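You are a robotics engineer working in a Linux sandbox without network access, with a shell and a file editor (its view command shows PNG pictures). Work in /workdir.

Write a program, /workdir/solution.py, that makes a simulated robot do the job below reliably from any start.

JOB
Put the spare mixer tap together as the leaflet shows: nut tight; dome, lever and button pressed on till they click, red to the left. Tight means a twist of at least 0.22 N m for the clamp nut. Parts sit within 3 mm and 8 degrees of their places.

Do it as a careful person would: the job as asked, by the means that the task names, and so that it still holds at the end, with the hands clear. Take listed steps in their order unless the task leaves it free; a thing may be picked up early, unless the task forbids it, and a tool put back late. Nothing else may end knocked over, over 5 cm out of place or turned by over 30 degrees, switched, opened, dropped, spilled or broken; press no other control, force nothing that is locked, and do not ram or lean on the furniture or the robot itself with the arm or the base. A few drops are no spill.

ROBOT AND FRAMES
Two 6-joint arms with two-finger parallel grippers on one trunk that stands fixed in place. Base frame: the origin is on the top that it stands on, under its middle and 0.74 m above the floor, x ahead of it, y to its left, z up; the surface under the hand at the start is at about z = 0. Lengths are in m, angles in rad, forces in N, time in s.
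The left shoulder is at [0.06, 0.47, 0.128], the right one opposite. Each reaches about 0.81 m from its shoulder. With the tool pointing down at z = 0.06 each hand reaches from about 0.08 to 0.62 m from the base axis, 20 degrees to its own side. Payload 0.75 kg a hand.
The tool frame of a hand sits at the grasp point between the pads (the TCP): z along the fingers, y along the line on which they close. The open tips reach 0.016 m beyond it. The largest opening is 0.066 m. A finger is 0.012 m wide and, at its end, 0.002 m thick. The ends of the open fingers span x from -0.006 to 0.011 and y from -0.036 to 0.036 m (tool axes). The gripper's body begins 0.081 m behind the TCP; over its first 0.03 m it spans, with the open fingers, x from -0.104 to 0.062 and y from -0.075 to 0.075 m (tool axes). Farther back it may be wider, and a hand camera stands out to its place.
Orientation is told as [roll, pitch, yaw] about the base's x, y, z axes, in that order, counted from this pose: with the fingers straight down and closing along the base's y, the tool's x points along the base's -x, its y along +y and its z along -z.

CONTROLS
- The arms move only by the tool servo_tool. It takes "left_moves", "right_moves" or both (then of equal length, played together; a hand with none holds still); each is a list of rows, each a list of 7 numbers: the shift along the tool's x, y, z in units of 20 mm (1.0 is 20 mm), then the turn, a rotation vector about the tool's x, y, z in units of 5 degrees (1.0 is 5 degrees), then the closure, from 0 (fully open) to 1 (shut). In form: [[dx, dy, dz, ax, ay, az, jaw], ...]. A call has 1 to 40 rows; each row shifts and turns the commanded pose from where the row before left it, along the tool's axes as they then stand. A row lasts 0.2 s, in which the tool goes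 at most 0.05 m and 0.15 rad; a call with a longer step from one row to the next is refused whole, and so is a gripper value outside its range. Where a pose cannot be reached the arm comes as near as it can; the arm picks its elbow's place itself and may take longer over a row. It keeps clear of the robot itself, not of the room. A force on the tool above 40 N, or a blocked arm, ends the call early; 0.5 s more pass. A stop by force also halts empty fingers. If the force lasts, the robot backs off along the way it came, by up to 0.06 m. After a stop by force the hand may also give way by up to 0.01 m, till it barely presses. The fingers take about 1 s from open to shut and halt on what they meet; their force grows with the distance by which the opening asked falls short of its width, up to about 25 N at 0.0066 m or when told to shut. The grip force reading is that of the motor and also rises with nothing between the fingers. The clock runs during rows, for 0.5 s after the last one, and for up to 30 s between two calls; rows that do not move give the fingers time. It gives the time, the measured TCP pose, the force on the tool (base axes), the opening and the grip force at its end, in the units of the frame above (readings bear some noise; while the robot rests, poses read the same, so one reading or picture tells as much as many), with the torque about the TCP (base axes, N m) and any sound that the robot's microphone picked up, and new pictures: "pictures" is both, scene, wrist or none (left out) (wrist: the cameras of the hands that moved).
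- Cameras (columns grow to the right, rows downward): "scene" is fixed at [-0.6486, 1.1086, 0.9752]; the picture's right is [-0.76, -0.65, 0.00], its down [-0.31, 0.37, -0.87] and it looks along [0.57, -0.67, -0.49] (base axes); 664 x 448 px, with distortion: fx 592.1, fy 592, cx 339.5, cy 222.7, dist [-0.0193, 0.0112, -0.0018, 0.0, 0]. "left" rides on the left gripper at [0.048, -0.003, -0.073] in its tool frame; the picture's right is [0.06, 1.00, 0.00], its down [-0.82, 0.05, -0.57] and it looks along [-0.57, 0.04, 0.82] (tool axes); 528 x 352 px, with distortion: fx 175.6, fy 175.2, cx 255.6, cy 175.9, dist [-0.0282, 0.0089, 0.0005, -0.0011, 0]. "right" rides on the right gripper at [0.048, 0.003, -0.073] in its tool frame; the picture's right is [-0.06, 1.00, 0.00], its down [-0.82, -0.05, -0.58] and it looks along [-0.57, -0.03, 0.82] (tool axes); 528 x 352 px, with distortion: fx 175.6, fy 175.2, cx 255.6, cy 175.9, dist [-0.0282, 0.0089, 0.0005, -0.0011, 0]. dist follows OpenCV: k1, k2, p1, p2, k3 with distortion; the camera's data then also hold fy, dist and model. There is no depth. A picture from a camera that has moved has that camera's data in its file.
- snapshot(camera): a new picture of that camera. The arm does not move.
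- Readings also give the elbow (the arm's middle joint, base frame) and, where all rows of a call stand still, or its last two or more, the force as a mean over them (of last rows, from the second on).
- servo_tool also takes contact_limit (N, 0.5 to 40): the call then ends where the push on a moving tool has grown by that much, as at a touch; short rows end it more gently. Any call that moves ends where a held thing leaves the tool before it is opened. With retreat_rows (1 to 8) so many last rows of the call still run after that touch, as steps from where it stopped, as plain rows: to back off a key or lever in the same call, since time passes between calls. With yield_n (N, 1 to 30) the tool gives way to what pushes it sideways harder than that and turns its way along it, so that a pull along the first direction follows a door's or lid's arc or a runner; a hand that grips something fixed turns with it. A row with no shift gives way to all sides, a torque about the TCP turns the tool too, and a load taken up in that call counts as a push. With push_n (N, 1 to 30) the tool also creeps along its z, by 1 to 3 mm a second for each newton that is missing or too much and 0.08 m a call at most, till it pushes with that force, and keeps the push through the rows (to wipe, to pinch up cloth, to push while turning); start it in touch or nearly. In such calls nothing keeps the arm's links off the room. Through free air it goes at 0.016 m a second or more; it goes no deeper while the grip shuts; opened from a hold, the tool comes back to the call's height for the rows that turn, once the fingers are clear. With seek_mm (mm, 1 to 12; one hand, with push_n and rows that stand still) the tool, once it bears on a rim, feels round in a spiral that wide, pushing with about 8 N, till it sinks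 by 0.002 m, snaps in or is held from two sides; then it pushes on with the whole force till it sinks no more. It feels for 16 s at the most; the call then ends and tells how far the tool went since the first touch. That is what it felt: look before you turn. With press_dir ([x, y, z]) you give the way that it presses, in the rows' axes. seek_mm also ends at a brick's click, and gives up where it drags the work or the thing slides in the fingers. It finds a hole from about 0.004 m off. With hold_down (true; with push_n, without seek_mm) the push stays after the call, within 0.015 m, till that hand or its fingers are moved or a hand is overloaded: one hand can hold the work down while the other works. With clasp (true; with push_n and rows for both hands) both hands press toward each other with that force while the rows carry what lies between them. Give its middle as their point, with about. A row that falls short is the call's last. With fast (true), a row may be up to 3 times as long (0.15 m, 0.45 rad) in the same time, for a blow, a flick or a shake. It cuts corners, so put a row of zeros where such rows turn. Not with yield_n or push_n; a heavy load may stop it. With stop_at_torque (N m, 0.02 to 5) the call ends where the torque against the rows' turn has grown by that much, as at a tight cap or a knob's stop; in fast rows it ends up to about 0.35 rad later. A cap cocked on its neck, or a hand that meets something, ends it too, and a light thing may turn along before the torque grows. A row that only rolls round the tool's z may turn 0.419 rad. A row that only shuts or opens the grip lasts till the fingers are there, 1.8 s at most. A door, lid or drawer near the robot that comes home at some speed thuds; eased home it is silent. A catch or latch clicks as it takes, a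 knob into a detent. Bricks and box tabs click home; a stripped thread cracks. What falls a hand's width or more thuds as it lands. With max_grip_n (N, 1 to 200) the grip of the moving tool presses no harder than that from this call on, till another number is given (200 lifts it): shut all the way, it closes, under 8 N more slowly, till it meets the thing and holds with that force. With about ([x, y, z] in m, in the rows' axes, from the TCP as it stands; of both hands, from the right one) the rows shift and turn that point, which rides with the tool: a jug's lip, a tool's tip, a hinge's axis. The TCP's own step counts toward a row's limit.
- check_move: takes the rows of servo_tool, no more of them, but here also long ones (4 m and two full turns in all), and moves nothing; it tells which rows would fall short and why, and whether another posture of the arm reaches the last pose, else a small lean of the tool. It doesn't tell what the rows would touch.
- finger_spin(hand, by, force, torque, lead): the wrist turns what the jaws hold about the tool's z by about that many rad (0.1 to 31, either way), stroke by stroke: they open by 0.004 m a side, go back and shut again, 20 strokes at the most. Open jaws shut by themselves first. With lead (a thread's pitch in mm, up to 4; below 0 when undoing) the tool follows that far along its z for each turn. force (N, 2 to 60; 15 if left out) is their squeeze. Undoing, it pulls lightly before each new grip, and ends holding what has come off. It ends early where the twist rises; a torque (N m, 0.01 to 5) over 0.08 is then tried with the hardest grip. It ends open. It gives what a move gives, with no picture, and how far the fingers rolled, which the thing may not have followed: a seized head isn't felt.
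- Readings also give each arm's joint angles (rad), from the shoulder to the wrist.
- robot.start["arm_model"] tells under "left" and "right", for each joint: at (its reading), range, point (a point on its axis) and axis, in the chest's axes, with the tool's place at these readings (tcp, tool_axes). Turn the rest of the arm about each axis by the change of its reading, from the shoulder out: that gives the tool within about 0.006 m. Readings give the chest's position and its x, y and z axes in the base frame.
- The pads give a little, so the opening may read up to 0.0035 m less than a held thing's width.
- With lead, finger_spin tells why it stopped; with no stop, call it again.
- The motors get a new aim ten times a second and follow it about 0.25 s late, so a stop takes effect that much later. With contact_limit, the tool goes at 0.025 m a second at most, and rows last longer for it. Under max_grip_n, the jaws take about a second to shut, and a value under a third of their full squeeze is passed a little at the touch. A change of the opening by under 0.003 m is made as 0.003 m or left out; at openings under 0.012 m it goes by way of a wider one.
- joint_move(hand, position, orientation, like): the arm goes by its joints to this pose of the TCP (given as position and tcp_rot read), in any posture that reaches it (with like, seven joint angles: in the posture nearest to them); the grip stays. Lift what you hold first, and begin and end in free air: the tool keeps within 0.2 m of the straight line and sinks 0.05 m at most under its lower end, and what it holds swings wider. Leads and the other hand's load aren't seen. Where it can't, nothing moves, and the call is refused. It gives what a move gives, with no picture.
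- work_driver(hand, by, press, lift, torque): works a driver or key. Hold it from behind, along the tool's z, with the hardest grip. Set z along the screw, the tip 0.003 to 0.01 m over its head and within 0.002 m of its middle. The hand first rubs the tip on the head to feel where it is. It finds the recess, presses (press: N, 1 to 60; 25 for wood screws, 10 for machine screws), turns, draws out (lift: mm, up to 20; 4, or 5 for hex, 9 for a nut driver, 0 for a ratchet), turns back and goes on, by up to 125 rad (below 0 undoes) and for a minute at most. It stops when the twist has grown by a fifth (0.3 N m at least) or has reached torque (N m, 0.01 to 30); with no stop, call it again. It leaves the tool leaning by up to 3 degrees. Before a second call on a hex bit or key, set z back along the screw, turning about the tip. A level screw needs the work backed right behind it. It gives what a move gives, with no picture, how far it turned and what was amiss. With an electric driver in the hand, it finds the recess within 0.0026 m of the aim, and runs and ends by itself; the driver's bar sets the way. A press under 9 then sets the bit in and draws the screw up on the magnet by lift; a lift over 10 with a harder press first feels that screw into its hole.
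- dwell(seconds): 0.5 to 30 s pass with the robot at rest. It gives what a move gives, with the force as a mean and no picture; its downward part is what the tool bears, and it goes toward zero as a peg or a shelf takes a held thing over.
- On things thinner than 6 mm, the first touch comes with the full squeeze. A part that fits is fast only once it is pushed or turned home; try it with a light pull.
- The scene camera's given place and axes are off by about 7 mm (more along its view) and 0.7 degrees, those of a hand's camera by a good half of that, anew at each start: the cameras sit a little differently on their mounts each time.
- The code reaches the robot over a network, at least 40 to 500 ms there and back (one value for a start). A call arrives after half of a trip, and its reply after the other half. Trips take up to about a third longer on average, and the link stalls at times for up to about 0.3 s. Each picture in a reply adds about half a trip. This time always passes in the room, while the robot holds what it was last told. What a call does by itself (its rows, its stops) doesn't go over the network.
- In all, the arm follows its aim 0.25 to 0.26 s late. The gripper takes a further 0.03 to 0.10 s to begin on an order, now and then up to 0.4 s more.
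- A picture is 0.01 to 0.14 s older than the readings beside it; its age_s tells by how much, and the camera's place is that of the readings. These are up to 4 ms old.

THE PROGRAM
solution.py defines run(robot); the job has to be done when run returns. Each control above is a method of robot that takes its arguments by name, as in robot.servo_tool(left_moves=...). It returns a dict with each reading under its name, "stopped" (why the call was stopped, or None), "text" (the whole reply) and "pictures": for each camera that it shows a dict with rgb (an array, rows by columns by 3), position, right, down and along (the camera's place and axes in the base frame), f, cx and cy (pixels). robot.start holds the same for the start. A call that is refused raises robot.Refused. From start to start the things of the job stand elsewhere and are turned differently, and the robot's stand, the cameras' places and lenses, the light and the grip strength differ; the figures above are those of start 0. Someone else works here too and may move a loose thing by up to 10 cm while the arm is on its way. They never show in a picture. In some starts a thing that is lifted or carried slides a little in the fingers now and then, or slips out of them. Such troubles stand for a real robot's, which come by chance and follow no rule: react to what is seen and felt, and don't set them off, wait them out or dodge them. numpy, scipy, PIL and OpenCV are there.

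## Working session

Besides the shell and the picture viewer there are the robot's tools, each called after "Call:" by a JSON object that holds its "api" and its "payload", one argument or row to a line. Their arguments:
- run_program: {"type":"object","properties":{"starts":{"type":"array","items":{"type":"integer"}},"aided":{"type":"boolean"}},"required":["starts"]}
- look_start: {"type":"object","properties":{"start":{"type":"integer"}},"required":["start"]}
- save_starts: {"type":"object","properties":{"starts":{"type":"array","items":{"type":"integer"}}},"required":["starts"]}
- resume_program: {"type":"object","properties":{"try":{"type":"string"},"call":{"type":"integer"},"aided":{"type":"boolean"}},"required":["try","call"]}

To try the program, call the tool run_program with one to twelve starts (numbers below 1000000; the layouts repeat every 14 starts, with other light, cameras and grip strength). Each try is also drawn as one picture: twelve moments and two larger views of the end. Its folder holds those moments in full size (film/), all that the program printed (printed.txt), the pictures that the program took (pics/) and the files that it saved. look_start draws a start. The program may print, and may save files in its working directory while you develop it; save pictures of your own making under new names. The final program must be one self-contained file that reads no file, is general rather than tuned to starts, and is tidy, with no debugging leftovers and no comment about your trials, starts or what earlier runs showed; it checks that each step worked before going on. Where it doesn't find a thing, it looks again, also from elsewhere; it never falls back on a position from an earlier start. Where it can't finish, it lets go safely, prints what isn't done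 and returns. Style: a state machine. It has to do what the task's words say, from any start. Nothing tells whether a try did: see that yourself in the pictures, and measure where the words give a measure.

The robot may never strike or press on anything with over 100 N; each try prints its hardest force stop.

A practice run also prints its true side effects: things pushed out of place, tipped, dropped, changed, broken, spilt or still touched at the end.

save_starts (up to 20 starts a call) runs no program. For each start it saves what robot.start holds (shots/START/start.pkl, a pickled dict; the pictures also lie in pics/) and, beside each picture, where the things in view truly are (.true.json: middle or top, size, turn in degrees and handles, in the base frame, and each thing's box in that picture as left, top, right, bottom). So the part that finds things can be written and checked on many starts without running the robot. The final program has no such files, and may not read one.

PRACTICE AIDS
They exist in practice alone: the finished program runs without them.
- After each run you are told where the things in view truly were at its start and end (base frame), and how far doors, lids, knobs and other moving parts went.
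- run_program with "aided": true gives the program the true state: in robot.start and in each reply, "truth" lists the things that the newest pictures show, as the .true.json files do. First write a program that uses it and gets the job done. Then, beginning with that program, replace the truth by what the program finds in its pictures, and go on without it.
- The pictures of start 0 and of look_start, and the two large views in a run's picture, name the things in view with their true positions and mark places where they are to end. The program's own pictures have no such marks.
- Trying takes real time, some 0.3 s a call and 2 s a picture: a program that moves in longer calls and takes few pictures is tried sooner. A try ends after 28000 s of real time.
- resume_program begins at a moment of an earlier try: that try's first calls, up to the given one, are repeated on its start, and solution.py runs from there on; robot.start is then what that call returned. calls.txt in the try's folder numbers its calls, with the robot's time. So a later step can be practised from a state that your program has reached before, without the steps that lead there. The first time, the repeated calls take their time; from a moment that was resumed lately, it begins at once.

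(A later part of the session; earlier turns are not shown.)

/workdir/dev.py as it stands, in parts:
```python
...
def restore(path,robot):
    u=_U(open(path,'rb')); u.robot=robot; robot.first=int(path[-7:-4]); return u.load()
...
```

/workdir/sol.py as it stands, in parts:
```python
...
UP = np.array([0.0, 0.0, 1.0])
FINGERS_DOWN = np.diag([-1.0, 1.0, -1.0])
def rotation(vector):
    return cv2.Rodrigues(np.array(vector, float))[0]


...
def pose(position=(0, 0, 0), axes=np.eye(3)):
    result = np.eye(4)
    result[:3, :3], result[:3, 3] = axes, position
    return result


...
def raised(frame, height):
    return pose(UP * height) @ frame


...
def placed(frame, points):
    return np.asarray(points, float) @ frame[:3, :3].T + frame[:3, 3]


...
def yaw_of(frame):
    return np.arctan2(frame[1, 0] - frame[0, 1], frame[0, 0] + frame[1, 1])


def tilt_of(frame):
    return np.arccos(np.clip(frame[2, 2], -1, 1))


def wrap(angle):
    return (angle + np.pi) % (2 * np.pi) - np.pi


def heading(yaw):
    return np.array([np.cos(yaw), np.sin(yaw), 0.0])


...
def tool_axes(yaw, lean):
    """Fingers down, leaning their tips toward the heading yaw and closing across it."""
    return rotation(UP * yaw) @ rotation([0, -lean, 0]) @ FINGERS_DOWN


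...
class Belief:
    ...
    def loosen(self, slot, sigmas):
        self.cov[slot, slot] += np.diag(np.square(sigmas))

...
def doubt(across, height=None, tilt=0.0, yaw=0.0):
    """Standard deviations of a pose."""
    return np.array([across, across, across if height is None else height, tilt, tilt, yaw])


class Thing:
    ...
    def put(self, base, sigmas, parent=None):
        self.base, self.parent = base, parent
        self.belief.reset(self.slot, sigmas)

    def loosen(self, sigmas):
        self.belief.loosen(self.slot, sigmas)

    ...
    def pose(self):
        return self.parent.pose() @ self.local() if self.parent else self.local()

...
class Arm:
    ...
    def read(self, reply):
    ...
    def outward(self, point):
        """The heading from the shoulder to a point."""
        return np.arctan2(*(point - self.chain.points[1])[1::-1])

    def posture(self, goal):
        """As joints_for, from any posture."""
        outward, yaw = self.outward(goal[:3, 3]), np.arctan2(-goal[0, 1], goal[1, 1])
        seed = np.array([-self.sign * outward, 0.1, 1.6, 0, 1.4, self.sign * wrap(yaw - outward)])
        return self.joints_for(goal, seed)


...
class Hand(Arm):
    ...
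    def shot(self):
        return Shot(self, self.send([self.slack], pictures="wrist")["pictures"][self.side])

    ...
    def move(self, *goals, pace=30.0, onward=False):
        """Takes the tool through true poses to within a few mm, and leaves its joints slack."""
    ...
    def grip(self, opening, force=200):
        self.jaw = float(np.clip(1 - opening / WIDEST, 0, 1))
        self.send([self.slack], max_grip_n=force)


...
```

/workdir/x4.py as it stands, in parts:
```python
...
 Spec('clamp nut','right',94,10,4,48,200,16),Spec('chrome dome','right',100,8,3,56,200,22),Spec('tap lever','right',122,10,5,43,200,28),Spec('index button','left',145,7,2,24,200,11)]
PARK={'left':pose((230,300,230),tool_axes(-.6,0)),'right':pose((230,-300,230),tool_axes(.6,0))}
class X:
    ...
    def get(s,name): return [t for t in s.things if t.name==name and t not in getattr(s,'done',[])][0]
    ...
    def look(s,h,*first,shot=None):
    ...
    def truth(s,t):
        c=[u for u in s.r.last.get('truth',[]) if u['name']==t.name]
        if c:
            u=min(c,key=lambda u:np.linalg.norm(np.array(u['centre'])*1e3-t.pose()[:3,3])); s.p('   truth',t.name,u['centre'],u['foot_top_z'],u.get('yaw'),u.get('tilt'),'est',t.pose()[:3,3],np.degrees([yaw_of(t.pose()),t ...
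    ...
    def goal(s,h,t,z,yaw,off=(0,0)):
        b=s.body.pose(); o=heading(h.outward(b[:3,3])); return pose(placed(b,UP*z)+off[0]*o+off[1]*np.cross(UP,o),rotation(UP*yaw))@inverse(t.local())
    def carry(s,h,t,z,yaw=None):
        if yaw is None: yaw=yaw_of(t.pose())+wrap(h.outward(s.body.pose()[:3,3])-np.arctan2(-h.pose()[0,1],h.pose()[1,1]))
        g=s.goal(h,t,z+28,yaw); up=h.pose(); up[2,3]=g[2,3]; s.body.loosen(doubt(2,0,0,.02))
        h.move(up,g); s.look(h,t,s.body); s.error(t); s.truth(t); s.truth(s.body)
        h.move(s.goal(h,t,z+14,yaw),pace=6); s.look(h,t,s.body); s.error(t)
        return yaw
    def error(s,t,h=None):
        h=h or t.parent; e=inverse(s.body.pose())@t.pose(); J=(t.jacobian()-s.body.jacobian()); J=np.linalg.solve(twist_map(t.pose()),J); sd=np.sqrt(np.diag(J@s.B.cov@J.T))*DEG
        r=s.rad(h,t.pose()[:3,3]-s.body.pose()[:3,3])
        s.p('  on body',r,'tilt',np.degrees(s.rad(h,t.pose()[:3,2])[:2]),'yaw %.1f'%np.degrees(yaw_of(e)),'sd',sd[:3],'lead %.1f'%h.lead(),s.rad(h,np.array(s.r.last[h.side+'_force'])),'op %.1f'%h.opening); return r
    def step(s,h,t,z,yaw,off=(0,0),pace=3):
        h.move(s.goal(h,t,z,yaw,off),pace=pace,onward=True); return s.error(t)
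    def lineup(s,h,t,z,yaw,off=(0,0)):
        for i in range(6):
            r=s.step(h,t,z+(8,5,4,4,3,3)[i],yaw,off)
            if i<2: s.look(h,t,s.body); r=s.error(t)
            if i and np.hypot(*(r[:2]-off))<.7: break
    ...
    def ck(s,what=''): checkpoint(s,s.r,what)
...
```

```bash
cd /workdir && cat dev.py x4.py y.py build.sh
```

```text
# ---- dev harness
import pickle,time,os,traceback,builtins
def print(*a,**k):
    with open('log.txt','a') as f: builtins.print(*a,file=f,**k)
if not os.getcwd().startswith('/workdir/runs'): print=builtins.print
np.set_printoptions(precision=2,suppress=True,linewidth=220)
SH={'tap body':BODY,'base seal':SEAL,'chrome plinth':PLINTH,'bearing ring':RING,'swivel spout':SPOUT,'tap cartridge':CARTRIDGE,'clamp nut':NUT,'chrome dome':DOME,'tap lever':LEVER,'index button':BUTTON,'green tray':TRAY,'yellow tray':TRAY}
OFF={'swivel spout':62.5,'tap lever':32.5,'tap cartridge':1.5}
def truth_pose(t):
    return pose((t['centre'][0]*1e3,t['centre'][1]*1e3,t['foot_top_z'][0]*1e3))@turned(np.radians(t['yaw']))@pose((0,OFF.get(t['name'],0),0))
def extra(r): return [l for l in r['text'].split('\n') if not l.startswith(('time_s','left_','right_','chest','stops so far'))and 'joints allow' not in l and l.strip()]
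class Log:
    def __init__(s,robot):
        s._r=robot; s.start=robot.start; s.Refused=robot.Refused; s.log=[('start',{},s.pack(robot.start),None)]; s.note=None; s.last=robot.start
    def pack(s,r):
        r=dict(r); r['pictures']={c:{**p,'rgb':cv2.imencode('.png',p['rgb'])[1]} for c,p in (r.get('pictures') or {}).items() if c!='scene'}; return r
    def __getattr__(s,n):
        f=getattr(s._r,n)
        def g(**k):
            r=f(**k); s.log.append((n,k,s.pack(r),s.note)); s.last=r
            if extra(r): print('   >>',len(s.log)-1,n,extra(r))
            return r
        return g
    def save(s): pickle.dump(s.log,open('log.pkl','wb'))
def load_log(run):
    L=pickle.load(open(run+'/log.pkl','rb'))
    for e in L:
        for p in (e[2].get('pictures') or {}).values():
            if p['rgb'].ndim<3: p['rgb']=cv2.imdecode(p['rgb'],1)
    return L
def draw(shot,things,k=2):
    im=cv2.resize(shot.rgb[...,::-1],None,fx=k,fy=k,interpolation=cv2.INTER_CUBIC)
    for t in things:
        if t.known:
            for u in Outline(t,shot,things).spots: cv2.circle(im,(int((u[0]+.5)*k*16),int((u[1]+.5)*k*16)),6*k,(255,0,255),-1,cv2.LINE_AA,4)
    return im
def truth_things(B,truth,sig=.4):
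    order=['green tray','yellow tray','tap body']; things=[]
    for t in sorted(truth,key=lambda t:order.index(t['name']) if t['name'] in order else 9):
        if t['name'] in SH and 'yaw' in t:
            th=Thing(B,t['name'],SH[t['name']]); th.put(truth_pose(t),doubt(sig if t['name'] not in OFF else 1,.1,.001,.006)); things.append(th)
    return things
DEG=np.array([1,1,1,57.3,57.3,57.3])
class _P(pickle.Pickler):
    def persistent_id(s,o):
        if isinstance(o,Log): return ('robot',)
        if isinstance(o,Enum): return ('enum',type(o).__name__,o.name)
        if isinstance(o,type) and globals().get(o.__name__) is o and o.__module__==Log.__module__: return ('g',o.__name__)
        if isinstance(o,Shape):
            for k,v in globals().items():
                if v is o: return ('g',k)
        if type(o).__name__=='Part':
            return ('part',[i for i,p in enumerate(PARTS) if p is o][0])
class _U(pickle.Unpickler):
    def persistent_load(s,k):
        return s.robot if k[0]=='robot' else globals()[k[1]][k[2]] if k[0]=='enum' else PARTS[k[1]] if k[0]=='part' else globals()[k[1]]
def checkpoint(job,robot,what=''):
    n=len(robot.log)-1+robot.first; _P(open(f'ck_{n:03d}.pkl','wb')).dump(job); print('CHECKPOINT',n,what)
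def restore(path,robot):
    u=_U(open(path,'rb')); u.robot=robot; robot.first=int(path[-7:-4]); return u.load()
Log.first=0
# ---- experiments
@dataclass
class Spec:
    name:str; side:str; seat:float; grip_z:float; depth:float; width:float; force:float; height:float
SPECS=[Spec('base seal','left',30,2,6,55,0,4),Spec('chrome plinth','right',34,7,2,55,200,10),Spec('bearing ring','left',44,2.5,4.5,52.6,15,5),
 Spec('swivel spout','left',49,22,14,53,200,40),Spec('bearing ring','left',89,2.5,4.5,52.6,15,5),Spec('tap cartridge','right',70,44,4,24,200,64),
 Spec('clamp nut','right',94,10,4,48,200,16),Spec('chrome dome','right',100,8,3,56,200,22),Spec('tap lever','right',122,10,5,43,200,28),Spec('index button','left',145,7,2,24,200,11)]
PARK={'left':pose((230,300,230),tool_axes(-.6,0)),'right':pose((230,-300,230),tool_axes(.6,0))}
class X:
    def __init__(s,robot):
        s.r=robot; s.B=Belief(); s.H={k:Hand(robot,k,s.B) for k in ('left','right')}; s.things=truth_things(s.B,robot.start['truth'],.5); s.body=s.get('tap body'); s.n=0; s.done=[]
        for k,h in s.H.items():
            shot=Shot(h,robot.start['pictures'][k]); calibrate(shot); s.look(h,shot=shot)
    def get(s,name): return [t for t in s.things if t.name==name and t not in getattr(s,'done',[])][0]
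    def p(s,*a): print(len(s.r.log)-1+s.r.first,f"t={s.r.last['time_s']:.0f}",*a)
    def look(s,h,*first,shot=None):
        shot=shot or h.shot(); out={}; c=h.camera()
        for t in s.things:
            d=np.linalg.norm(t.pose()[:3,3]-c[:3,3])
            if t in first or (t not in s.done and d<(450 if t.name.split()[-1] in('tray','body') else 200)):
                q=track(t,shot,s.things)
                if q is not None: out[t.name.split()[-1]]=round(float(q),2)
        s.p('look',h.side[0],out,'cam moved',difference(h.camera(),c)*DEG)
        cv2.imwrite(f'o_{len(s.r.log)-1+s.r.first:03d}.jpg',draw(shot,s.things))
    def truth(s,t):
        c=[u for u in s.r.last.get('truth',[]) if u['name']==t.name]
        if c:
            u=min(c,key=lambda u:np.linalg.norm(np.array(u['centre'])*1e3-t.pose()[:3,3])); s.p('   truth',t.name,u['centre'],u['foot_top_z'],u.get('yaw'),u.get('tilt'),'est',t.pose()[:3,3],np.degrees([yaw_of(t.pose()),tilt_of(t.pose())]))
    def lean(s,h,z):
        c=s.body.pose()[:3,3]
        for lean in np.radians([5,10,15,20,25,30]):
            q=h.posture(pose((c[0],c[1],z),tool_axes(h.outward(c),lean)))
            if q is not None and q[2]>.65: return lean
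        return lean
    def grasp(s,t,sp,axes): return pose(t.pose()[:3,3]+UP*sp.grip_z-axes@[3,0,16.5-sp.depth],axes)
    def rad(s,h,e):
        o=heading(h.outward(h.pose()[:3,3])); return np.array([e[:3]@o,e[:3]@np.cross(UP,o),e[2]])
    def pick(s,sp,yaw=None,lean=None,stop=False):
        h=s.H[sp.side]; t=s.get(sp.name)
        lean=s.lean(h,max(BODY_TOP,sp.seat+15)+sp.grip_z+30) if lean is None else lean; yaw=h.outward(t.pose()[:3,3]) if yaw is None else yaw; axes=tool_axes(yaw,lean); s.p('pick',sp.name,np.degrees([yaw,lean]))
        g=lambda:s.grasp(t,sp,axes); over=sp.height-sp.grip_z+sp.depth
        t.loosen(doubt(1,0,0,.01)); h.jaw=0.; h.move(raised(g(),over+100)); s.look(h,t); h.move(raised(g(),over+40)); s.look(h,t); s.p('err',s.rad(h,difference(raised(g(),over+40),h.pose())))
        h.move(raised(g(),over+10),pace=10); s.look(h,t); s.p('err',s.rad(h,difference(raised(g(),over+10),h.pose())))
        h.move(raised(g(),over+4),pace=4,onward=True); s.p('err',s.rad(h,difference(raised(g(),over+4),h.pose())))
        for i in range(4):
            h.move(g(),pace=4,onward=True); e=s.rad(h,difference(g(),h.pose())); s.p('err',e)
            if np.abs(e).max()<1: break
        s.look(h,t); s.p('err',s.rad(h,difference(g(),h.pose())))
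        if stop: return h,t
        if sp.force: h.grip(0,sp.force)
        else: h.grip(0,3); w=h.opening; h.grip(w+5); h.grip(w-1); s.p('soft',w)
        s.p('grip',h.opening,s.r.last[h.side+'_gripper_force'])
        t.hand_over(h,doubt(1.2,.6,.02,.03)); s.look(h,t); s.p('in hand',t.local()[:3,3])
        g=h.pose(); h.move(raised(g,7),pace=3 if sp.force else .5); h.move(raised(g,45),pace=10,onward=True); t.loosen(doubt(.3,.3 if sp.force else 2,.03,.01)); s.look(h,t); s.p('in hand',t.local()[:3,3],'tilt',np.degrees(tilt_of(t.pose())),h.opening); s.truth(t)
        if h.opening<sp.width-8: raise Trouble('lost')
        return h,t
    def goal(s,h,t,z,yaw,off=(0,0)):
        b=s.body.pose(); o=heading(h.outward(b[:3,3])); return pose(placed(b,UP*z)+off[0]*o+off[1]*np.cross(UP,o),rotation(UP*yaw))@inverse(t.local())
    def carry(s,h,t,z,yaw=None):
        if yaw is None: yaw=yaw_of(t.pose())+wrap(h.outward(s.body.pose()[:3,3])-np.arctan2(-h.pose()[0,1],h.pose()[1,1]))
        g=s.goal(h,t,z+28,yaw); up=h.pose(); up[2,3]=g[2,3]; s.body.loosen(doubt(2,0,0,.02))
        h.move(up,g); s.look(h,t,s.body); s.error(t); s.truth(t); s.truth(s.body)
        h.move(s.goal(h,t,z+14,yaw),pace=6); s.look(h,t,s.body); s.error(t)
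        return yaw
    def error(s,t,h=None):
        h=h or t.parent; e=inverse(s.body.pose())@t.pose(); J=(t.jacobian()-s.body.jacobian()); J=np.linalg.solve(twist_map(t.pose()),J); sd=np.sqrt(np.diag(J@s.B.cov@J.T))*DEG
        r=s.rad(h,t.pose()[:3,3]-s.body.pose()[:3,3])
        s.p('  on body',r,'tilt',np.degrees(s.rad(h,t.pose()[:3,2])[:2]),'yaw %.1f'%np.degrees(yaw_of(e)),'sd',sd[:3],'lead %.1f'%h.lead(),s.rad(h,np.array(s.r.last[h.side+'_force'])),'op %.1f'%h.opening); return r
    def step(s,h,t,z,yaw,off=(0,0),pace=3):
        h.move(s.goal(h,t,z,yaw,off),pace=pace,onward=True); return s.error(t)
    def lineup(s,h,t,z,yaw,off=(0,0)):
        for i in range(6):
            r=s.step(h,t,z+(8,5,4,4,3,3)[i],yaw,off)
            if i<2: s.look(h,t,s.body); r=s.error(t)
            if i and np.hypot(*(r[:2]-off))<.7: break
    def release(s,h,t,sp,out=150):
        t.hand_over(s.body,doubt(.5,1,.01,.02)); h.grip(min(66,sp.width+14)); b=s.body.pose()
        t.put(pose(UP*sp.seat)@turned(yaw_of(t.local())),doubt(.5,3,.02,.02),s.body); s.done.append(t)
        g=h.pose(); g[2,3]=out; h.move(g,pace=10); s.body.loosen(doubt(2,0,0,.02)); s.look(h,t); s.truth(t); s.truth(s.body)
    def ck(s,what=''): checkpoint(s,s.r,what)
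def run(robot):
    robot=Log(robot)
    try: run2(robot)
    except Exception: print(traceback.format_exc())
    finally: robot.save()
def run2(robot):
    s=restore('/workdir/runs/025_start0/ck_071.pkl',robot); h,o=s.H['left'],s.H['right']; t=s.get('base seal'); sp=SPECS[0]
    F=lambda:robot.last['left_gripper_force']; R=h.pose()[:3,:3]; h.move(raised(h.pose(),30)); c=t.pose()[:3,3]
    o.move(pose((190,0,150),tool_axes(1.2,.5)),pose(c+[-35,-85,40],tool_axes(1.2,.8))); s.look(o); h.grip(14); s.ck()
    def tr():
        o.shot(); return [u for u in robot.last['truth'] if u['name']=='base seal'][0]
    def at(z): return pose(t.pose()[:3,3]*[1,1,0]+UP*z-R@[3,24,16.5],R)
    tip=lambda:placed(h.pose(),[3,0,16.5])[2]
    for f,z in [(5,13),(12,13),(25,13)]:
        t.loosen(doubt(1,0)); h.move(at(30)); s.look(h,t); h.move(at(20),pace=4,onward=True); h.move(at(z),pace=2,onward=True)
        s.p('tip %.1f'%tip(),s.rad(h,difference(at(z),h.pose())),robot.last['left_force']); o.shot()
        h.grip(0,f); a=(h.opening,F()); z0=tip(); q=h.pose(); h.shot()
        h.move(raised(q,20),pace=4); u=tr(); dz=tip()-z0; slip=dz-(u['centre'][2]*1e3-14); h.shot()
        s.p('TRIAL',f,'tip %.1f'%z0,a,'->',h.opening,'slip %.1f'%slip,u['centre'],u['tilt'])
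        if u['centre'][2]>.025:
            s.ck(); h.move(raised(q,slip+8),pace=6); h.move(raised(q,slip+.5),pace=2,onward=True)
        h.grip(14); h.move(raised(q,20)); u=tr()
        if u['centre'][2]>.0145 or u['tilt']>1 or np.hypot(u['centre'][0]-.241,u['centre'][1]-.176)>.006: s.p('OFF',u); return
#!/bin/bash
# build.sh [extra files]: sol.py = library, solution.py = library + extras
cat /workdir/src/*.py > /workdir/sol.py
cat /workdir/sol.py "$@" > /workdir/solution.py
```

View /workdir/start0/pics/000_scene.png

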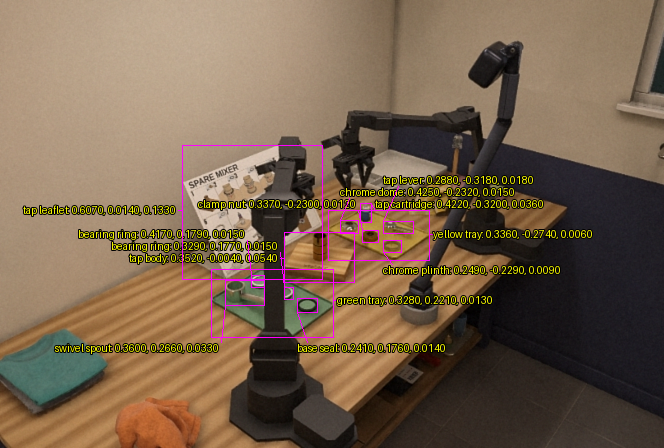

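```bash
cd /workdir && ls runs v | head -150; cat shots/0/pics/000_scene.true.json 2>/dev/null | head -80; ls shots/0 shots/0/pics
```

```text
runs:
002_start0
003_start0
004_start0
005_start1
007_start0
008_start0
009_start0
010_start0
011_start0
012_start0
013_start0
014_start0
015_start0
016_start0
017_start0
018_start0
019_start0
020_start1
020_start2
020_start3
021_start0
022_start0
022_start1
022_start3
023_start0
024_start0
025_start0
026_start0
027_start0
028_start0
029_start0
030_start0
030_start1
031_start0
032_start0

v:
a.png
b.png
c.png
t_0.png
t_0l.png
t_0r.png
t_10.png
t_101.png
t_101l.png
t_103.png
t_105.png
t_105r.png
t_107.png
t_109r.png
t_111.png
t_113.png
t_113r.png
t_115.png
t_117.png
t_117r.png
t_119.png
t_11l.png
t_12.png
t_121.png
t_121r.png
t_125.png
t_125r.png
t_127.png
t_129.png
t_129r.png
t_131.png
t_133.png
t_133r.png
t_135.png
t_137r.png
t_139.png
t_14.png
t_141.png
t_141r.png
t_143.png
t_145.png
t_145r.png
t_147.png
t_149.png
t_149r.png
t_153r.png
t_157.png
t_157r.png
t_15l.png
t_161r.png
t_164.png
t_166r.png
t_169r.png
t_171.png
t_172r.png
t_175r.png
t_178r.png
t_18.png
t_181r.png
t_185r.png
t_188r.png
t_191r.png
t_194r.png
t_197r.png
t_19l.png
t_20.png
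t_200r.png
t_203r.png
t_206r.png
t_22.png
t_23l.png
t_24.png
t_26.png
t_27l.png
t_28.png
t_31l.png
t_32.png
t_34.png
t_35l.png
t_36.png
t_38.png
t_39l.png
t_3l.png
t_4.png
t_40.png
t_42.png
t_43l.png
t_46.png
t_47l.png
t_48.png
t_50.png
t_51l.png
t_52.png
t_54.png
t_55l.png
t_56.png
t_59l.png
t_6.png
t_64.png
t_64l.png
t_67l.png
t_70l.png
t_71.png
t_73l.png
t_76l.png
t_78.png
t_79l.png
t_7l.png
t_8.png
t_83.png
t_83l.png
t_85.png
{"time_s": 0.0, "things": [{"name": "tap body", "centre": [0.352, -0.004, 0.054], "size": [0.18, 0.14, 0.108], "yaw": -153.0, "tilt": 0, "foot_top_z": [0.0, 0.108], "box": [284, 232, 354, 282]}, {"name": "base seal", "centre": [0.241, 0.176, 0.014], "size": [0.054, 0.054, 0.004], "yaw": -89.0, "tilt": 0, "foot_top_z": [0.012, 0.016], "box": [297, 298, 317, 312]}, {"name": "chrome plinth", "centre": [0.249, -0.229, 0.009], "size": [0.054, 0.054, 0.01], "yaw": -91.0, "tilt": 0, "foot_top_z": [0.004, 0.014], "box": [383, 240, 401, 252]}, {"name": "bearing ring", "centre": [0.329, 0.177, 0.015], "size": [0.051, 0.051, 0.005], "yaw": -89.0, "tilt": 0, "foot_top_z": [0.012, 0.017], "box": [284, 287, 293, 299]}, {"name": "swivel spout", "centre": [0.36, 0.266, 0.033], "size": [0.053, 0.178, 0.058], "yaw": -89.0, "tilt": 0, "foot_top_z": [0.004, 0.062], "box": [225, 280, 264, 305]}, {"name": "bearing ring", "centre": [0.417, 0.179, 0.015], "size": [0.051, 0.051, 0.005], "yaw": -89.0, "tilt": 0, "foot_top_z": [0.012, 0.017], "box": [251, 275, 264, 287]}, {"name": "tap cartridge", "centre": [0.422, -0.32, 0.036], "size": [0.035, 0.038, 0.064], "yaw": -91.0, "tilt": 0, "foot_top_z": [0.004, 0.068], "box": [360, 203, 371, 222]}, {"name": "clamp nut", "centre": [0.337, -0.23, 0.012], "size": [0.053, 0.053, 0.016], "yaw": -91.0, "tilt": 0, "foot_top_z": [0.004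, 0.02], "box": [362, 230, 378, 242]}, {"name": "chrome dome", "centre": [0.425, -0.232, 0.015], "size": [0.056, 0.056, 0.022], "yaw": -91.0, "tilt": 0, "foot_top_z": [0.004, 0.026], "box": [340, 220, 358, 233]}, {"name": "tap lever", "centre": [0.288, -0.318, 0.018], "size": [0.044, 0.109, 0.028], "yaw": -91.0, "tilt": 0, "foot_top_z": [0.004, 0.032], "box": [383, 221, 413, 233]}, {"name": "index button", "centre": [0.2, 0.373, 0.006], "size": [0.024, 0.024, 0.011], "yaw": -87.0, "tilt": 0, "foot_top_z": [0.0, 0.011]}, {"name": "green tray", "centre": [0.328, 0.221, 0.013], "size": [0.2, 0.28, 0.026], "yaw": -89.0, "tilt": 0, "foot_top_z": [0.0, 0.026], "box": [211, 269, 333, 337]}, {"name": "yellow tray", "centre": [0.336, -0.274, 0.006], "size": [0.2, 0.28, 0.012], "yaw": -91.0, "tilt": 0, "foot_top_z": [0.0, 0.012], "box": [328, 210, 429, 260]}, {"name": "tap leaflet", "centre": [0.607, 0.014, 0.133], "size": [0.42, 0.193, 0.265], "yaw": -90.0, "tilt": 0, "foot_top_z": [0.0, 0.265], "box": [182, 145, 322, 279]}]}shots/0:
pics
start.pkl

shots/0/pics:
000_left.json
000_left.png
000_left.true.json
000_right.json
000_right.png
000_right.true.json
000_scene.json
000_scene.png
000_scene.true.json
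```

```bash
cd /workdir && cat crop.py mont.py; cat > y.py <<'EOF'
def wall_axes(n,th,h,c):
    z=-n*np.sin(th)-UP*np.cos(th); y=n*np.cos(th)-UP*np.sin(th); x=np.cross(y,z)
    sg=-np.sign(x@heading(h.outward(c))); return np.column_stack([sg*x,sg*y,z]),sg
def run2(robot):
    s=X(robot); h,o=s.H['left'],s.H['right']; t=s.get('base seal'); c=t.pose()[:3,3]
    o.move(PARK['right'])
    h.move(pose(c+[0,0,110],tool_axes(h.outward(c),0))); s.look(h,t)
    h.move(pose(c+[0,0,60],tool_axes(h.outward(c),0))); s.look(h,t)
    ty=yaw_of(s.get('green tray').pose()); a=h.outward(c)-np.pi/2; a=ty+np.round((a-ty)/np.radians(30))*np.radians(30); n=heading(a)
    o.move(pose((250,0,170),tool_axes(1.9,.5)),pose(c+np.cross(UP,n)*75+n*25+[0,0,40],tool_axes(a-np.pi/2,.9))); s.look(o); s.ck()
    def tr():
        o.shot(); u=[u for u in robot.last['truth'] if u['name']=='base seal']; return (u[0]['centre'],u[0]['tilt']) if u else None
    th=np.radians(32); R,sg=wall_axes(n,th,h,c); w=22
    def at(r,z): return pose(t.pose()[:3,3]*[1,1,0]+n*r+UP*z-R@[3,sg*w/2,16.5],R)
    def tip():
        p=placed(h.pose(),[3,sg*h.opening/2,16.5])-t.pose()[:3,3]*[1,1,0]; return np.array([p@n,p@np.cross(UP,n),p[2]])
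    h.jaw=1-w/66; h.move(at(45,50)); s.look(h,t); s.p(tip()); h.move(at(34,22),pace=8); s.look(h,t); s.p(tip())
    for r,z in [(30,12),(27,8),(24.5,7.5),(24,10),(23.5,14)]:
        h.move(at(r,z),pace=3,onward=True); s.p((r,z),tip(),tr())
    h.shot(); h.grip(0,10); s.p(h.opening,tip(),tr()); h.shot()
    h.move(raised(h.pose(),30),pace=6); s.p(h.opening,tip(),tr()); h.shot(); s.ck()
EOF
./build.sh dev.py x4.py y.py
```

```text
import sys,cv2,numpy as np
from mont import mont
# usage: out cols scale file:x0,y0,w,h ...
out,cols,scale=sys.argv[1],int(sys.argv[2]),float(sys.argv[3]); ims=[]
for a in sys.argv[4:]:
    f,b=a.split(':'); x,y,w,h=map(int,b.split(',')); ims.append(cv2.imread(f)[y:y+h,x:x+w])
cv2.imwrite(out,mont(ims,cols,scale))
import sys,cv2,numpy as np
def mont(ims,cols,scale=1):
    ims=[cv2.resize(i,None,fx=scale,fy=scale,interpolation=cv2.INTER_CUBIC if scale>1 else cv2.INTER_AREA) if scale!=1 else i for i in ims]
    h=max(i.shape[0] for i in ims); w=max(i.shape[1] for i in ims)
    rows=(len(ims)+cols-1)//cols
    o=np.zeros((rows*h,cols*w,3),np.uint8)
    for k,i in enumerate(ims):
        o[k//cols*h:k//cols*h+i.shape[0],k%cols*w:k%cols*w+i.shape[1]]=i
    return o
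if __name__=='__main__':
    out,cols,scale=sys.argv[1],int(sys.argv[2]),float(sys.argv[3])
    cv2.imwrite(out,mont([cv2.imread(f) for f in sys.argv[4:]],cols,scale))
```

Call:
{"api": "run_program", "payload": {
  "starts": [0],
  "aided": true
}}

```text
start 0: the program ran to its end; ended at 44 s after 28 calls; force stops 0; side effects: mixer seal is still touched; picture: runs/033_start0/film.png
truly, at the start (base frame, m): tap body middle [0.352, -0.004, 0.054], turned -153.0 degrees; base seal middle [0.241, 0.176, 0.014], turned -89.0 degrees; chrome plinth middle [0.249, -0.229, 0.009], turned -91.0 degrees; bearing ring middle [0.329, 0.177, 0.015], turned -89.0 degrees; swivel spout middle [0.36, 0.266, 0.033], turned -89.0 degrees; bearing ring middle [0.417, 0.179, 0.015], turned -89.0 degrees; tap cartridge middle [0.422, -0.32, 0.036], turned -91.0 degrees; clamp nut middle [0.337, -0.23, 0.012], turned -91.0 degrees; chrome dome middle [0.425, -0.232, 0.015], turned -91.0 degrees; tap lever middle [0.288, -0.318, 0.018], turned -91.0 degrees; index button middle [0.2, 0.373, 0.006], turned -87.0 degrees; green tray middle [0.328, 0.221, 0.013], turned -89.0 degrees; yellow tray middle [0.336, -0.274, 0.006], turned -91.0 degrees; tap leaflet middle [0.607, 0.014, 0.133], turned -90.0 degrees
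truly, at the end (base frame, m): tap body middle [0.352, -0.004, 0.054], turned -153.0 degrees; base seal middle [0.248, 0.182, 0.043], turned -88.0 degrees; chrome plinth middle [0.249, -0.229, 0.009], turned -91.0 degrees; bearing ring middle [0.329, 0.178, 0.015], turned -89.0 degrees; swivel spout middle [0.36, 0.266, 0.033], turned -89.0 degrees; bearing ring middle [0.417, 0.179, 0.015], turned -89.0 degrees; tap cartridge middle [0.422, -0.32, 0.036], turned -91.0 degrees; clamp nut middle [0.337, -0.23, 0.012], turned -91.0 degrees; chrome dome middle [0.425, -0.232, 0.015], turned -91.0 degrees; tap lever middle [0.288, -0.318, 0.018], turned -91.0 degrees; index button middle [0.2, 0.373, 0.006], turned -87.0 degrees; green tray middle [0.328, 0.222, 0.013], turned -89.0 degrees; tap leaflet middle [0.607, 0.014, 0.133], turned -90.0 degrees; yellow tray middle [0.336, -0.274, 0.006], turned -91.0 degrees
```

```bash
cd /workdir && cat runs/033_start0/log.txt; ls runs/033_start0/pics | tr '\n' ' '
```

```text
0 t=0 look l {'tray': 0.93, 'body': 0.83} cam moved [ 2.65  8.01  1.35  0.68  0.89 -0.2 ]
0 t=0 look r {'tray': 0.97, 'body': 0.85} cam moved [ 2.73 -3.97  7.44  0.82  3.1  -1.12]
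3 t=7 look l {'tray': 1.0, 'body': 0.81, 'seal': 0.79} cam moved [ 3.4  -1.46 -0.84  0.33  0.24 -0.43]
5 t=10 look l {'tray': 1.0, 'body': 0.88, 'seal': 0.77, 'ring': 1.0} cam moved [ 0.61 -0.57  0.86  0.26  0.12  0.06]
7 t=16 look r {'tray': 0.86, 'seal': 0.9, 'ring': 0.93} cam moved [ 0.32 -2.04 -2.07 -0.    0.49  0.08]
CHECKPOINT 7 
9 t=19 look l {'tray': 0.97, 'body': 0.48, 'seal': 0.74} cam moved [ 1.66  1.11 -0.2  -0.27 -0.27 -0.3 ]
9 t=19 [42.37  2.34 50.86]
11 t=22 look l {'tray': 0.74, 'body': 0.64, 'seal': 0.65, 'ring': 0.95} cam moved [0.17 0.07 0.64 0.01 0.08 0.  ]
11 t=22 [31.81 -0.72 22.66]
13 t=25 (30, 12) [30.46  1.21 13.25] ([0.241, 0.176, 0.014], 0)
15 t=28 (27, 8) [29.79  2.02 10.72] ([0.241, 0.176, 0.014], 0)
17 t=30 (24.5, 7.5) [26.91  2.86  9.51] ([0.241, 0.176, 0.014], 0)
19 t=33 (24, 10) [25.9   0.79  9.93] ([0.241, 0.176, 0.014], 0)
21 t=35 (23.5, 14) [22.76 -2.4  13.13] ([0.243, 0.178, 0.015], 6)
24 t=39 5.8 [15.66 -2.26 17.32] ([0.247, 0.181, 0.014], 18)
27 t=43 5.8 [14.39 -2.6  45.53] ([0.248, 0.182, 0.043], 17)
CHECKPOINT 28 
000_left.json 000_left.png 000_right.json 000_right.png 000_scene.json 000_scene.png 004_left.json 004_left.png 006_left.json 006_left.png 009_right.json 009_right.png 011_left.json 011_left.png 014_left.json 014_left.png 016_right.json 016_right.png 019_right.json 019_right.png 021_right.json 021_right.png 023_right.json 023_right.png 026_right.json 026_right.png 027_left.json 027_left.png 030_right.json 030_right.png 031_left.json 031_left.png 033_right.json 033_right.png 035_left.json 035_left.png 
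```

```bash
cd /workdir/runs/033_start0/pics && python3 /workdir/crop.py /workdir/v/a.png 3 2 021_right.png:160,80,240,160 023_right.png:160,80,240,160 026_right.png:160,80,240,160 030_right.png:160,80,240,160 033_right.png:160,80,240,160 035_left.png:160,100,240,160
```

```text
(no output)
```

View /workdir/v/a.png

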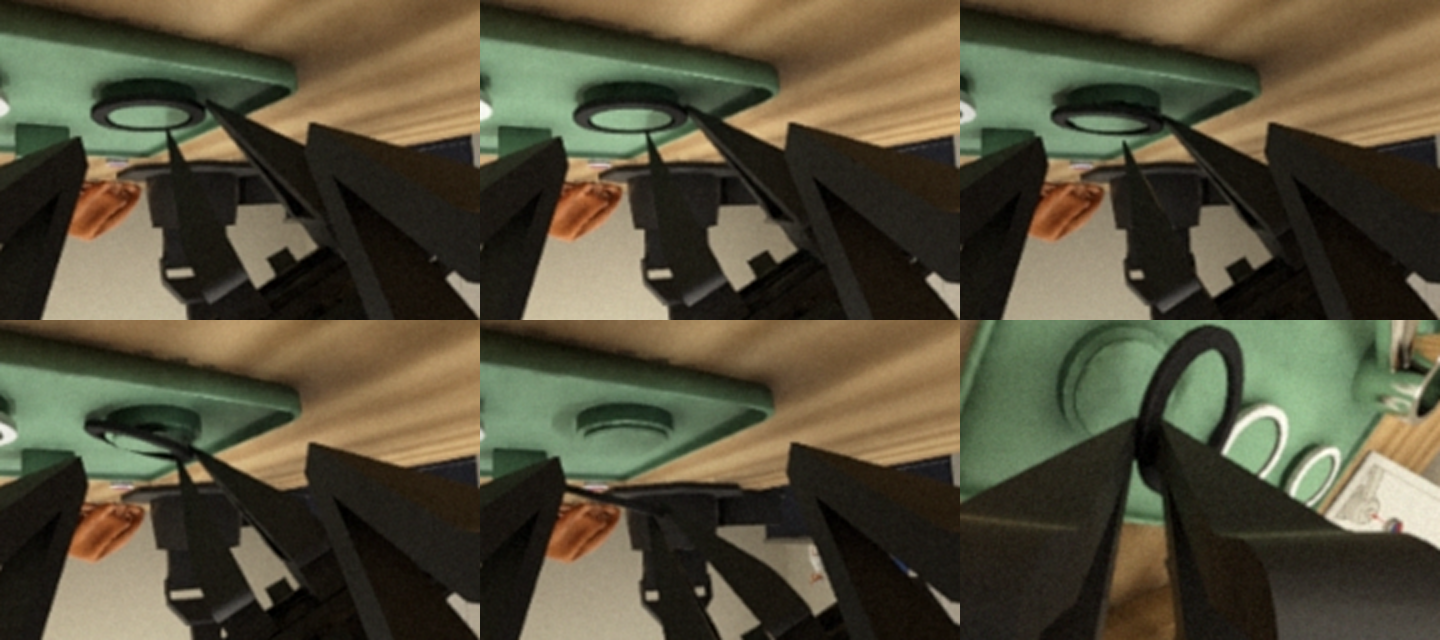

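```bash
cd /workdir && sed -i 's/^SEAL = Shape.*/SEAL = Shape([circle(27.6, 4, "dark", -1), circle(27.6, 0, "dark", 1), circle(-21.2, 4, "dark", 1), circle(-21.2, 0, "dark", -1)],\n             [Tube(21.2, 27.5, 0, 4)])/' src/b_shapes.py && cat > y.py <<'EOF'
def run2(robot):
    s=restore('/workdir/runs/033_start0/ck_028.pkl',robot); h,o=s.H['left'],s.H['right']; t=s.get('base seal'); sp=SPECS[0]
    sg=1 if h.pose()[2,1]<0 else -1
    rel=np.radians(45)
    wall=pose([3,0,13.5],rotation([sg*rel,0,0])@FINGERS_DOWN)
    loc=wall@pose([0,-sg*24,-2]); s.p('guess',(h.pose()@loc)[:3,3],np.degrees(tilt_of(h.pose()@loc)))
    t.put(loc,doubt(2,3,.15,0),h); s.look(h,t); s.truth(t); t.loosen(doubt(.5,1,.03,0)); s.look(h,t); s.truth(t)
    o.move(raised(o.pose(),100),pose((230,-100,200),tool_axes(.6,0)))
    b=s.body.pose()[:3,3]; out=h.outward(b)
    def dirn(yaw): z=s.goal(h,t,120,yaw)[:3,2]; return np.arctan2(z[1],z[0])
    yaw=wrap(out-dirn(0)); g=s.goal(h,t,140,yaw); s.p('q',h.posture(g),h.joints)
    o.move(pose(b+[-30,-75,75],tool_axes(1.2,1.0))); s.look(o,s.body)
    s.carry(h,t,108,yaw); s.lineup(h,t,108,yaw); o.shot(); s.truth(t); s.ck()
    for z in (109,107,105):
        s.step(h,t,z,yaw); o.shot(); s.truth(t)
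    s.look(h,t,s.body); s.error(t)
    h.grip(14); o.shot(); s.truth(t); h.shot()
EOF
./build.sh dev.py x4.py y.py
```

```text
(no output)
```

Call:
{"api": "resume_program", "payload": {
  "try": "033_start0",
  "call": 28,
  "aided": true
}}

```text
start 0: the program ran to its end; ended at 84 s after 25 calls; force stops 0; side effects: mixer body is still touched; picture: runs/034_start0/film.png
truly, at the start (base frame, m): tap body middle [0.352, -0.004, 0.054], turned -153.0 degrees; base seal middle [0.241, 0.176, 0.014], turned -89.0 degrees; chrome plinth middle [0.249, -0.229, 0.009], turned -91.0 degrees; bearing ring middle [0.329, 0.177, 0.015], turned -89.0 degrees; swivel spout middle [0.36, 0.266, 0.033], turned -89.0 degrees; bearing ring middle [0.417, 0.179, 0.015], turned -89.0 degrees; tap cartridge middle [0.422, -0.32, 0.036], turned -91.0 degrees; clamp nut middle [0.337, -0.23, 0.012], turned -91.0 degrees; chrome dome middle [0.425, -0.232, 0.015], turned -91.0 degrees; tap lever middle [0.288, -0.318, 0.018], turned -91.0 degrees; index button middle [0.2, 0.373, 0.006], turned -87.0 degrees; green tray middle [0.328, 0.221, 0.013], turned -89.0 degrees; yellow tray middle [0.336, -0.274, 0.006], turned -91.0 degrees; tap leaflet middle [0.607, 0.014, 0.133], turned -90.0 degrees
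truly, at the end (base frame, m): tap body middle [0.358, -0.156, 0.054], turned -137.0 degrees; base seal middle [0.38, -0.052, 0.023], turned -12.0 degrees; chrome plinth middle [0.257, -0.309, 0.009], turned -90.0 degrees; bearing ring middle [0.329, 0.178, 0.015], turned -89.0 degrees; swivel spout middle [0.36, 0.266, 0.033], turned -89.0 degrees; bearing ring middle [0.417, 0.179, 0.015], turned -89.0 degrees; clamp nut middle [0.344, -0.309, 0.012], turned -90.0 degrees; chrome dome middle [0.432, -0.312, 0.015], turned -90.0 degrees; tap lever middle [0.296, -0.398, 0.018], turned -91.0 degrees; index button middle [0.2, 0.373, 0.006], turned -87.0 degrees; tap leaflet middle [0.607, 0.014, 0.133], turned -90.0 degrees; green tray middle [0.328, 0.222, 0.013], turned -89.0 degrees; yellow tray middle [0.346, -0.369, 0.006], turned -90.0 degrees
```

```bash
cd /workdir && cat runs/034_start0/log.txt; ls runs/034_start0 runs/034_start0/pics | grep -v json| tr '\n' ' '
```

```text
28 t=44 guess [234.55 174.56  72.56] 77.13402553503597
29 t=45 look l {'tray': 0.93, 'body': 0.65, 'seal': 0.29, 'ring': 0.95} cam moved [ 0.26 -0.23 -0.32  0.03 -0.08 -0.05]
29 t=45    truth base seal [0.248, 0.182, 0.043] [0.03, 0.056] -88.0 17 est [235.35 174.39  72.34] [-59.62  77.21]
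30 t=46 look l {'tray': 0.93, 'body': 0.63, 'seal': 0.2, 'ring': 0.9} cam moved [ 0.   -0.15 -0.15  0.   -0.02  0.01]
30 t=46    truth base seal [0.248, 0.182, 0.043] [0.03, 0.056] -88.0 18 est [235.38 174.36  72.32] [-59.61  77.23]
   >> 3 servo_tool ['stopped in row 8 (right hand): the arm was blocked (hand on the other arm); the commanded pose is now the measured one']
31 t=48 q [ 1.03  0.31  1.62 -0.    0.4   1.59] [ 1.39  0.23  1.97 -0.55  1.2   0.63]
33 t=53 look r {'tray': 0.7, 'body': 0.26} cam moved [-3.65 -4.15 -3.6  -1.    0.64  0.24]
35 t=60 look l {'tray': 0.47, 'body': 0.17, 'seal': 0.23} cam moved [-1.23  0.52 -2.3   0.87  0.83 -0.2 ]
35 t=60   on body [ -0.98   2.44 155.89] tilt [-2.1   0.14] yaw -174.1 sd [3.   3.05 3.34] lead 24.1 [6.71 0.14 1.5 ] op 5.8
35 t=60    truth base seal [0.37, -0.028, 0.137] [0.1, 0.174] 40.0 98 est [353.83  -2.13 155.89] [32.7   2.11]
35 t=60    truth tap body [0.358, -0.156, 0.054] [0.0, 0.108] -137.0 0 est [352.29  -4.26   0.  ] [-153.22    0.08]
37 t=63 look l {'tray': 0.44, 'body': 0.2, 'seal': 0.23} cam moved [0. 0. 0. 0. 0. 0.]
37 t=63   on body [  1.85   3.2  145.63] tilt [-3.31  0.14] yaw -173.8 sd [3.01 3.05 3.34] lead 25.1 [-1.84 -0.85 -1.9 ] op 5.8
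38 t=67   on body [  0.27   1.16 112.61] tilt [ 0.23 -0.21] yaw -175.2 sd [3.01 3.05 3.35] lead 21.3 [ 0.53  1.79 -0.7 ] op 5.8
39 t=68 look l {'tray': 0.16, 'body': 0.19, 'seal': 0.17} cam moved [0. 0. 0. 0. 0. 0.]
39 t=68   on body [  0.27   1.16 112.81] tilt [ 0.23 -0.21] yaw -175.2 sd [3.01 3.05 3.35] lead 21.5 [0.72 0.96 0.5 ] op 5.8
40 t=70   on body [  1.    -0.23 112.98] tilt [-0.17  0.11] yaw -175.0 sd [3.01 3.05 3.35] lead 21.6 [-0.23  0.38 -2.5 ] op 5.8
41 t=70 look l {'tray': 0.12, 'body': 0.19, 'seal': 0.25} cam moved [0. 0. 0. 0. 0. 0.]
41 t=70   on body [  1.    -0.23 113.18] tilt [-0.17  0.11] yaw -175.0 sd [3.01 3.05 3.35] lead 21.8 [ 0.26 -1.1  -2.8 ] op 5.8
42 t=72   on body [ -0.23  -0.52 111.75] tilt [-0.    0.24] yaw -175.1 sd [3.01 3.05 3.35] lead 21.5 [ 8.86 -1.28 -0.4 ] op 5.8
43 t=73    truth base seal [0.367, -0.03, 0.092] [0.055, 0.129] 38.0 97 est [351.73  -4.34 111.75] [31.73  0.24]
CHECKPOINT 43 
44 t=74   on body [ -0.12   0.74 111.29] tilt [-0.12 -0.19] yaw -175.5 sd [3.02 3.05 3.35] lead 23.8 [ 2.91 -1.   -2.2 ] op 5.8
45 t=75    truth base seal [0.368, -0.03, 0.091] [0.054, 0.128] 38.0 97 est [352.86  -3.77 111.29] [31.3   0.23]
46 t=77   on body [ -0.27  -0.04 109.79] tilt [-0.18 -0.15] yaw -174.9 sd [3.02 3.05 3.35] lead 26.7 [ 2.   -1.13  0.4 ] op 5.8
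47 t=77    truth base seal [0.367, -0.03, 0.09] [0.053, 0.127] 38.0 97 est [352.11  -4.06 109.79] [31.9   0.24]
48 t=79   on body [ -0.05   0.33 104.55] tilt [0.04 0.14] yaw -175.2 sd [3.02 3.05 3.36] lead 26.2 [ 2.41 -0.68  1.  ] op 5.8
49 t=80    truth base seal [0.367, -0.03, 0.084] [0.047, 0.121] 38.0 97 est [352.55  -4.05 104.55] [31.55  0.14]
50 t=81 look l {'tray': 0.19, 'body': 0.13, 'seal': 0.21} cam moved [0. 0. 0. 0. 0. 0.]
50 t=81   on body [ -0.13   0.38 104.45] tilt [0.04 0.14] yaw -175.2 sd [3.02 3.05 3.36] lead 26.1 [ 1.28 -1.16  0.2 ] op 5.8
52 t=83    truth base seal [0.38, -0.052, 0.023] [0.0, 0.046] -13.0 53 est [352.85  -3.7  104.41] [31.44  0.09]
runs/034_start0: calls.txt ck_043.pkl film film.png log.pkl log.txt o_029.jpg o_030.jpg o_033.jpg o_035.jpg o_037.jpg o_039.jpg o_041.jpg o_050.jpg pics printed.txt solution.py  runs/034_start0/pics: 036_left.png 037_left.png 038_left.png 042_right.png 045_left.png 047_left.png 050_left.png 052_left.png 054_right.png 057_right.png 059_right.png 062_right.png 063_left.png 065_right.png 066_left.png 
```

```bash
cd /workdir && python3 - <<'EOF'
s=open('y.py').read()
s=s.replace("rotation([sg*rel,0,0])","rotation([-sg*rel,0,0])")
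s=s.replace("    o.move(raised(o.pose(),100),pose((230,-100,200),tool_axes(.6,0)))\n","    h.move(pose(h.pose()[:3,3]+[-20,80,110],h.pose()[:3,:3])); o.move(pose((250,20,170),tool_axes(1.9,.5)),pose((230,-130,200),tool_axes(.9,.5)))\n")
s=s.replace("pose(b+[-30,-75,75],tool_axes(1.2,1.0))","pose(b+[-30,-70,130],tool_axes(1.2,.9))")
open('y.py','w').write(s)
EOF
./build.sh dev.py x4.py y.py
```

```text
(no output)
```

Call:
{"api": "resume_program", "payload": {
  "try": "033_start0",
  "call": 28,
  "aided": true
}}

```text
start 0: the program ran to its end; ended at 87 s after 26 calls; force stops 0; side effects: none; picture: runs/035_start0/film.png
truly, at the start (base frame, m): tap body middle [0.352, -0.004, 0.054], turned -153.0 degrees; base seal middle [0.241, 0.176, 0.014], turned -89.0 degrees; chrome plinth middle [0.249, -0.229, 0.009], turned -91.0 degrees; bearing ring middle [0.329, 0.177, 0.015], turned -89.0 degrees; swivel spout middle [0.36, 0.266, 0.033], turned -89.0 degrees; bearing ring middle [0.417, 0.179, 0.015], turned -89.0 degrees; tap cartridge middle [0.422, -0.32, 0.036], turned -91.0 degrees; clamp nut middle [0.337, -0.23, 0.012], turned -91.0 degrees; chrome dome middle [0.425, -0.232, 0.015], turned -91.0 degrees; tap lever middle [0.288, -0.318, 0.018], turned -91.0 degrees; index button middle [0.2, 0.373, 0.006], turned -87.0 degrees; green tray middle [0.328, 0.221, 0.013], turned -89.0 degrees; yellow tray middle [0.336, -0.274, 0.006], turned -91.0 degrees; tap leaflet middle [0.607, 0.014, 0.133], turned -90.0 degrees
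truly, at the end (base frame, m): tap body middle [0.352, -0.004, 0.054], turned -153.0 degrees; base seal middle [0.342, 0.017, 0.06], turned -152.0 degrees; chrome plinth middle [0.249, -0.229, 0.009], turned -91.0 degrees; bearing ring middle [0.329, 0.178, 0.015], turned -89.0 degrees; swivel spout middle [0.36, 0.266, 0.033], turned -89.0 degrees; bearing ring middle [0.417, 0.179, 0.015], turned -89.0 degrees; tap cartridge middle [0.422, -0.32, 0.036], turned -91.0 degrees; clamp nut middle [0.337, -0.23, 0.012], turned -91.0 degrees; chrome dome middle [0.425, -0.232, 0.015], turned -91.0 degrees; tap lever middle [0.288, -0.318, 0.018], turned -91.0 degrees; index button middle [0.2, 0.373, 0.006], turned -87.0 degrees; green tray middle [0.328, 0.222, 0.013], turned -89.0 degrees; yellow tray middle [0.336, -0.274, 0.006], turned -91.0 degrees; tap leaflet middle [0.607, 0.014, 0.133], turned -90.0 degrees
```

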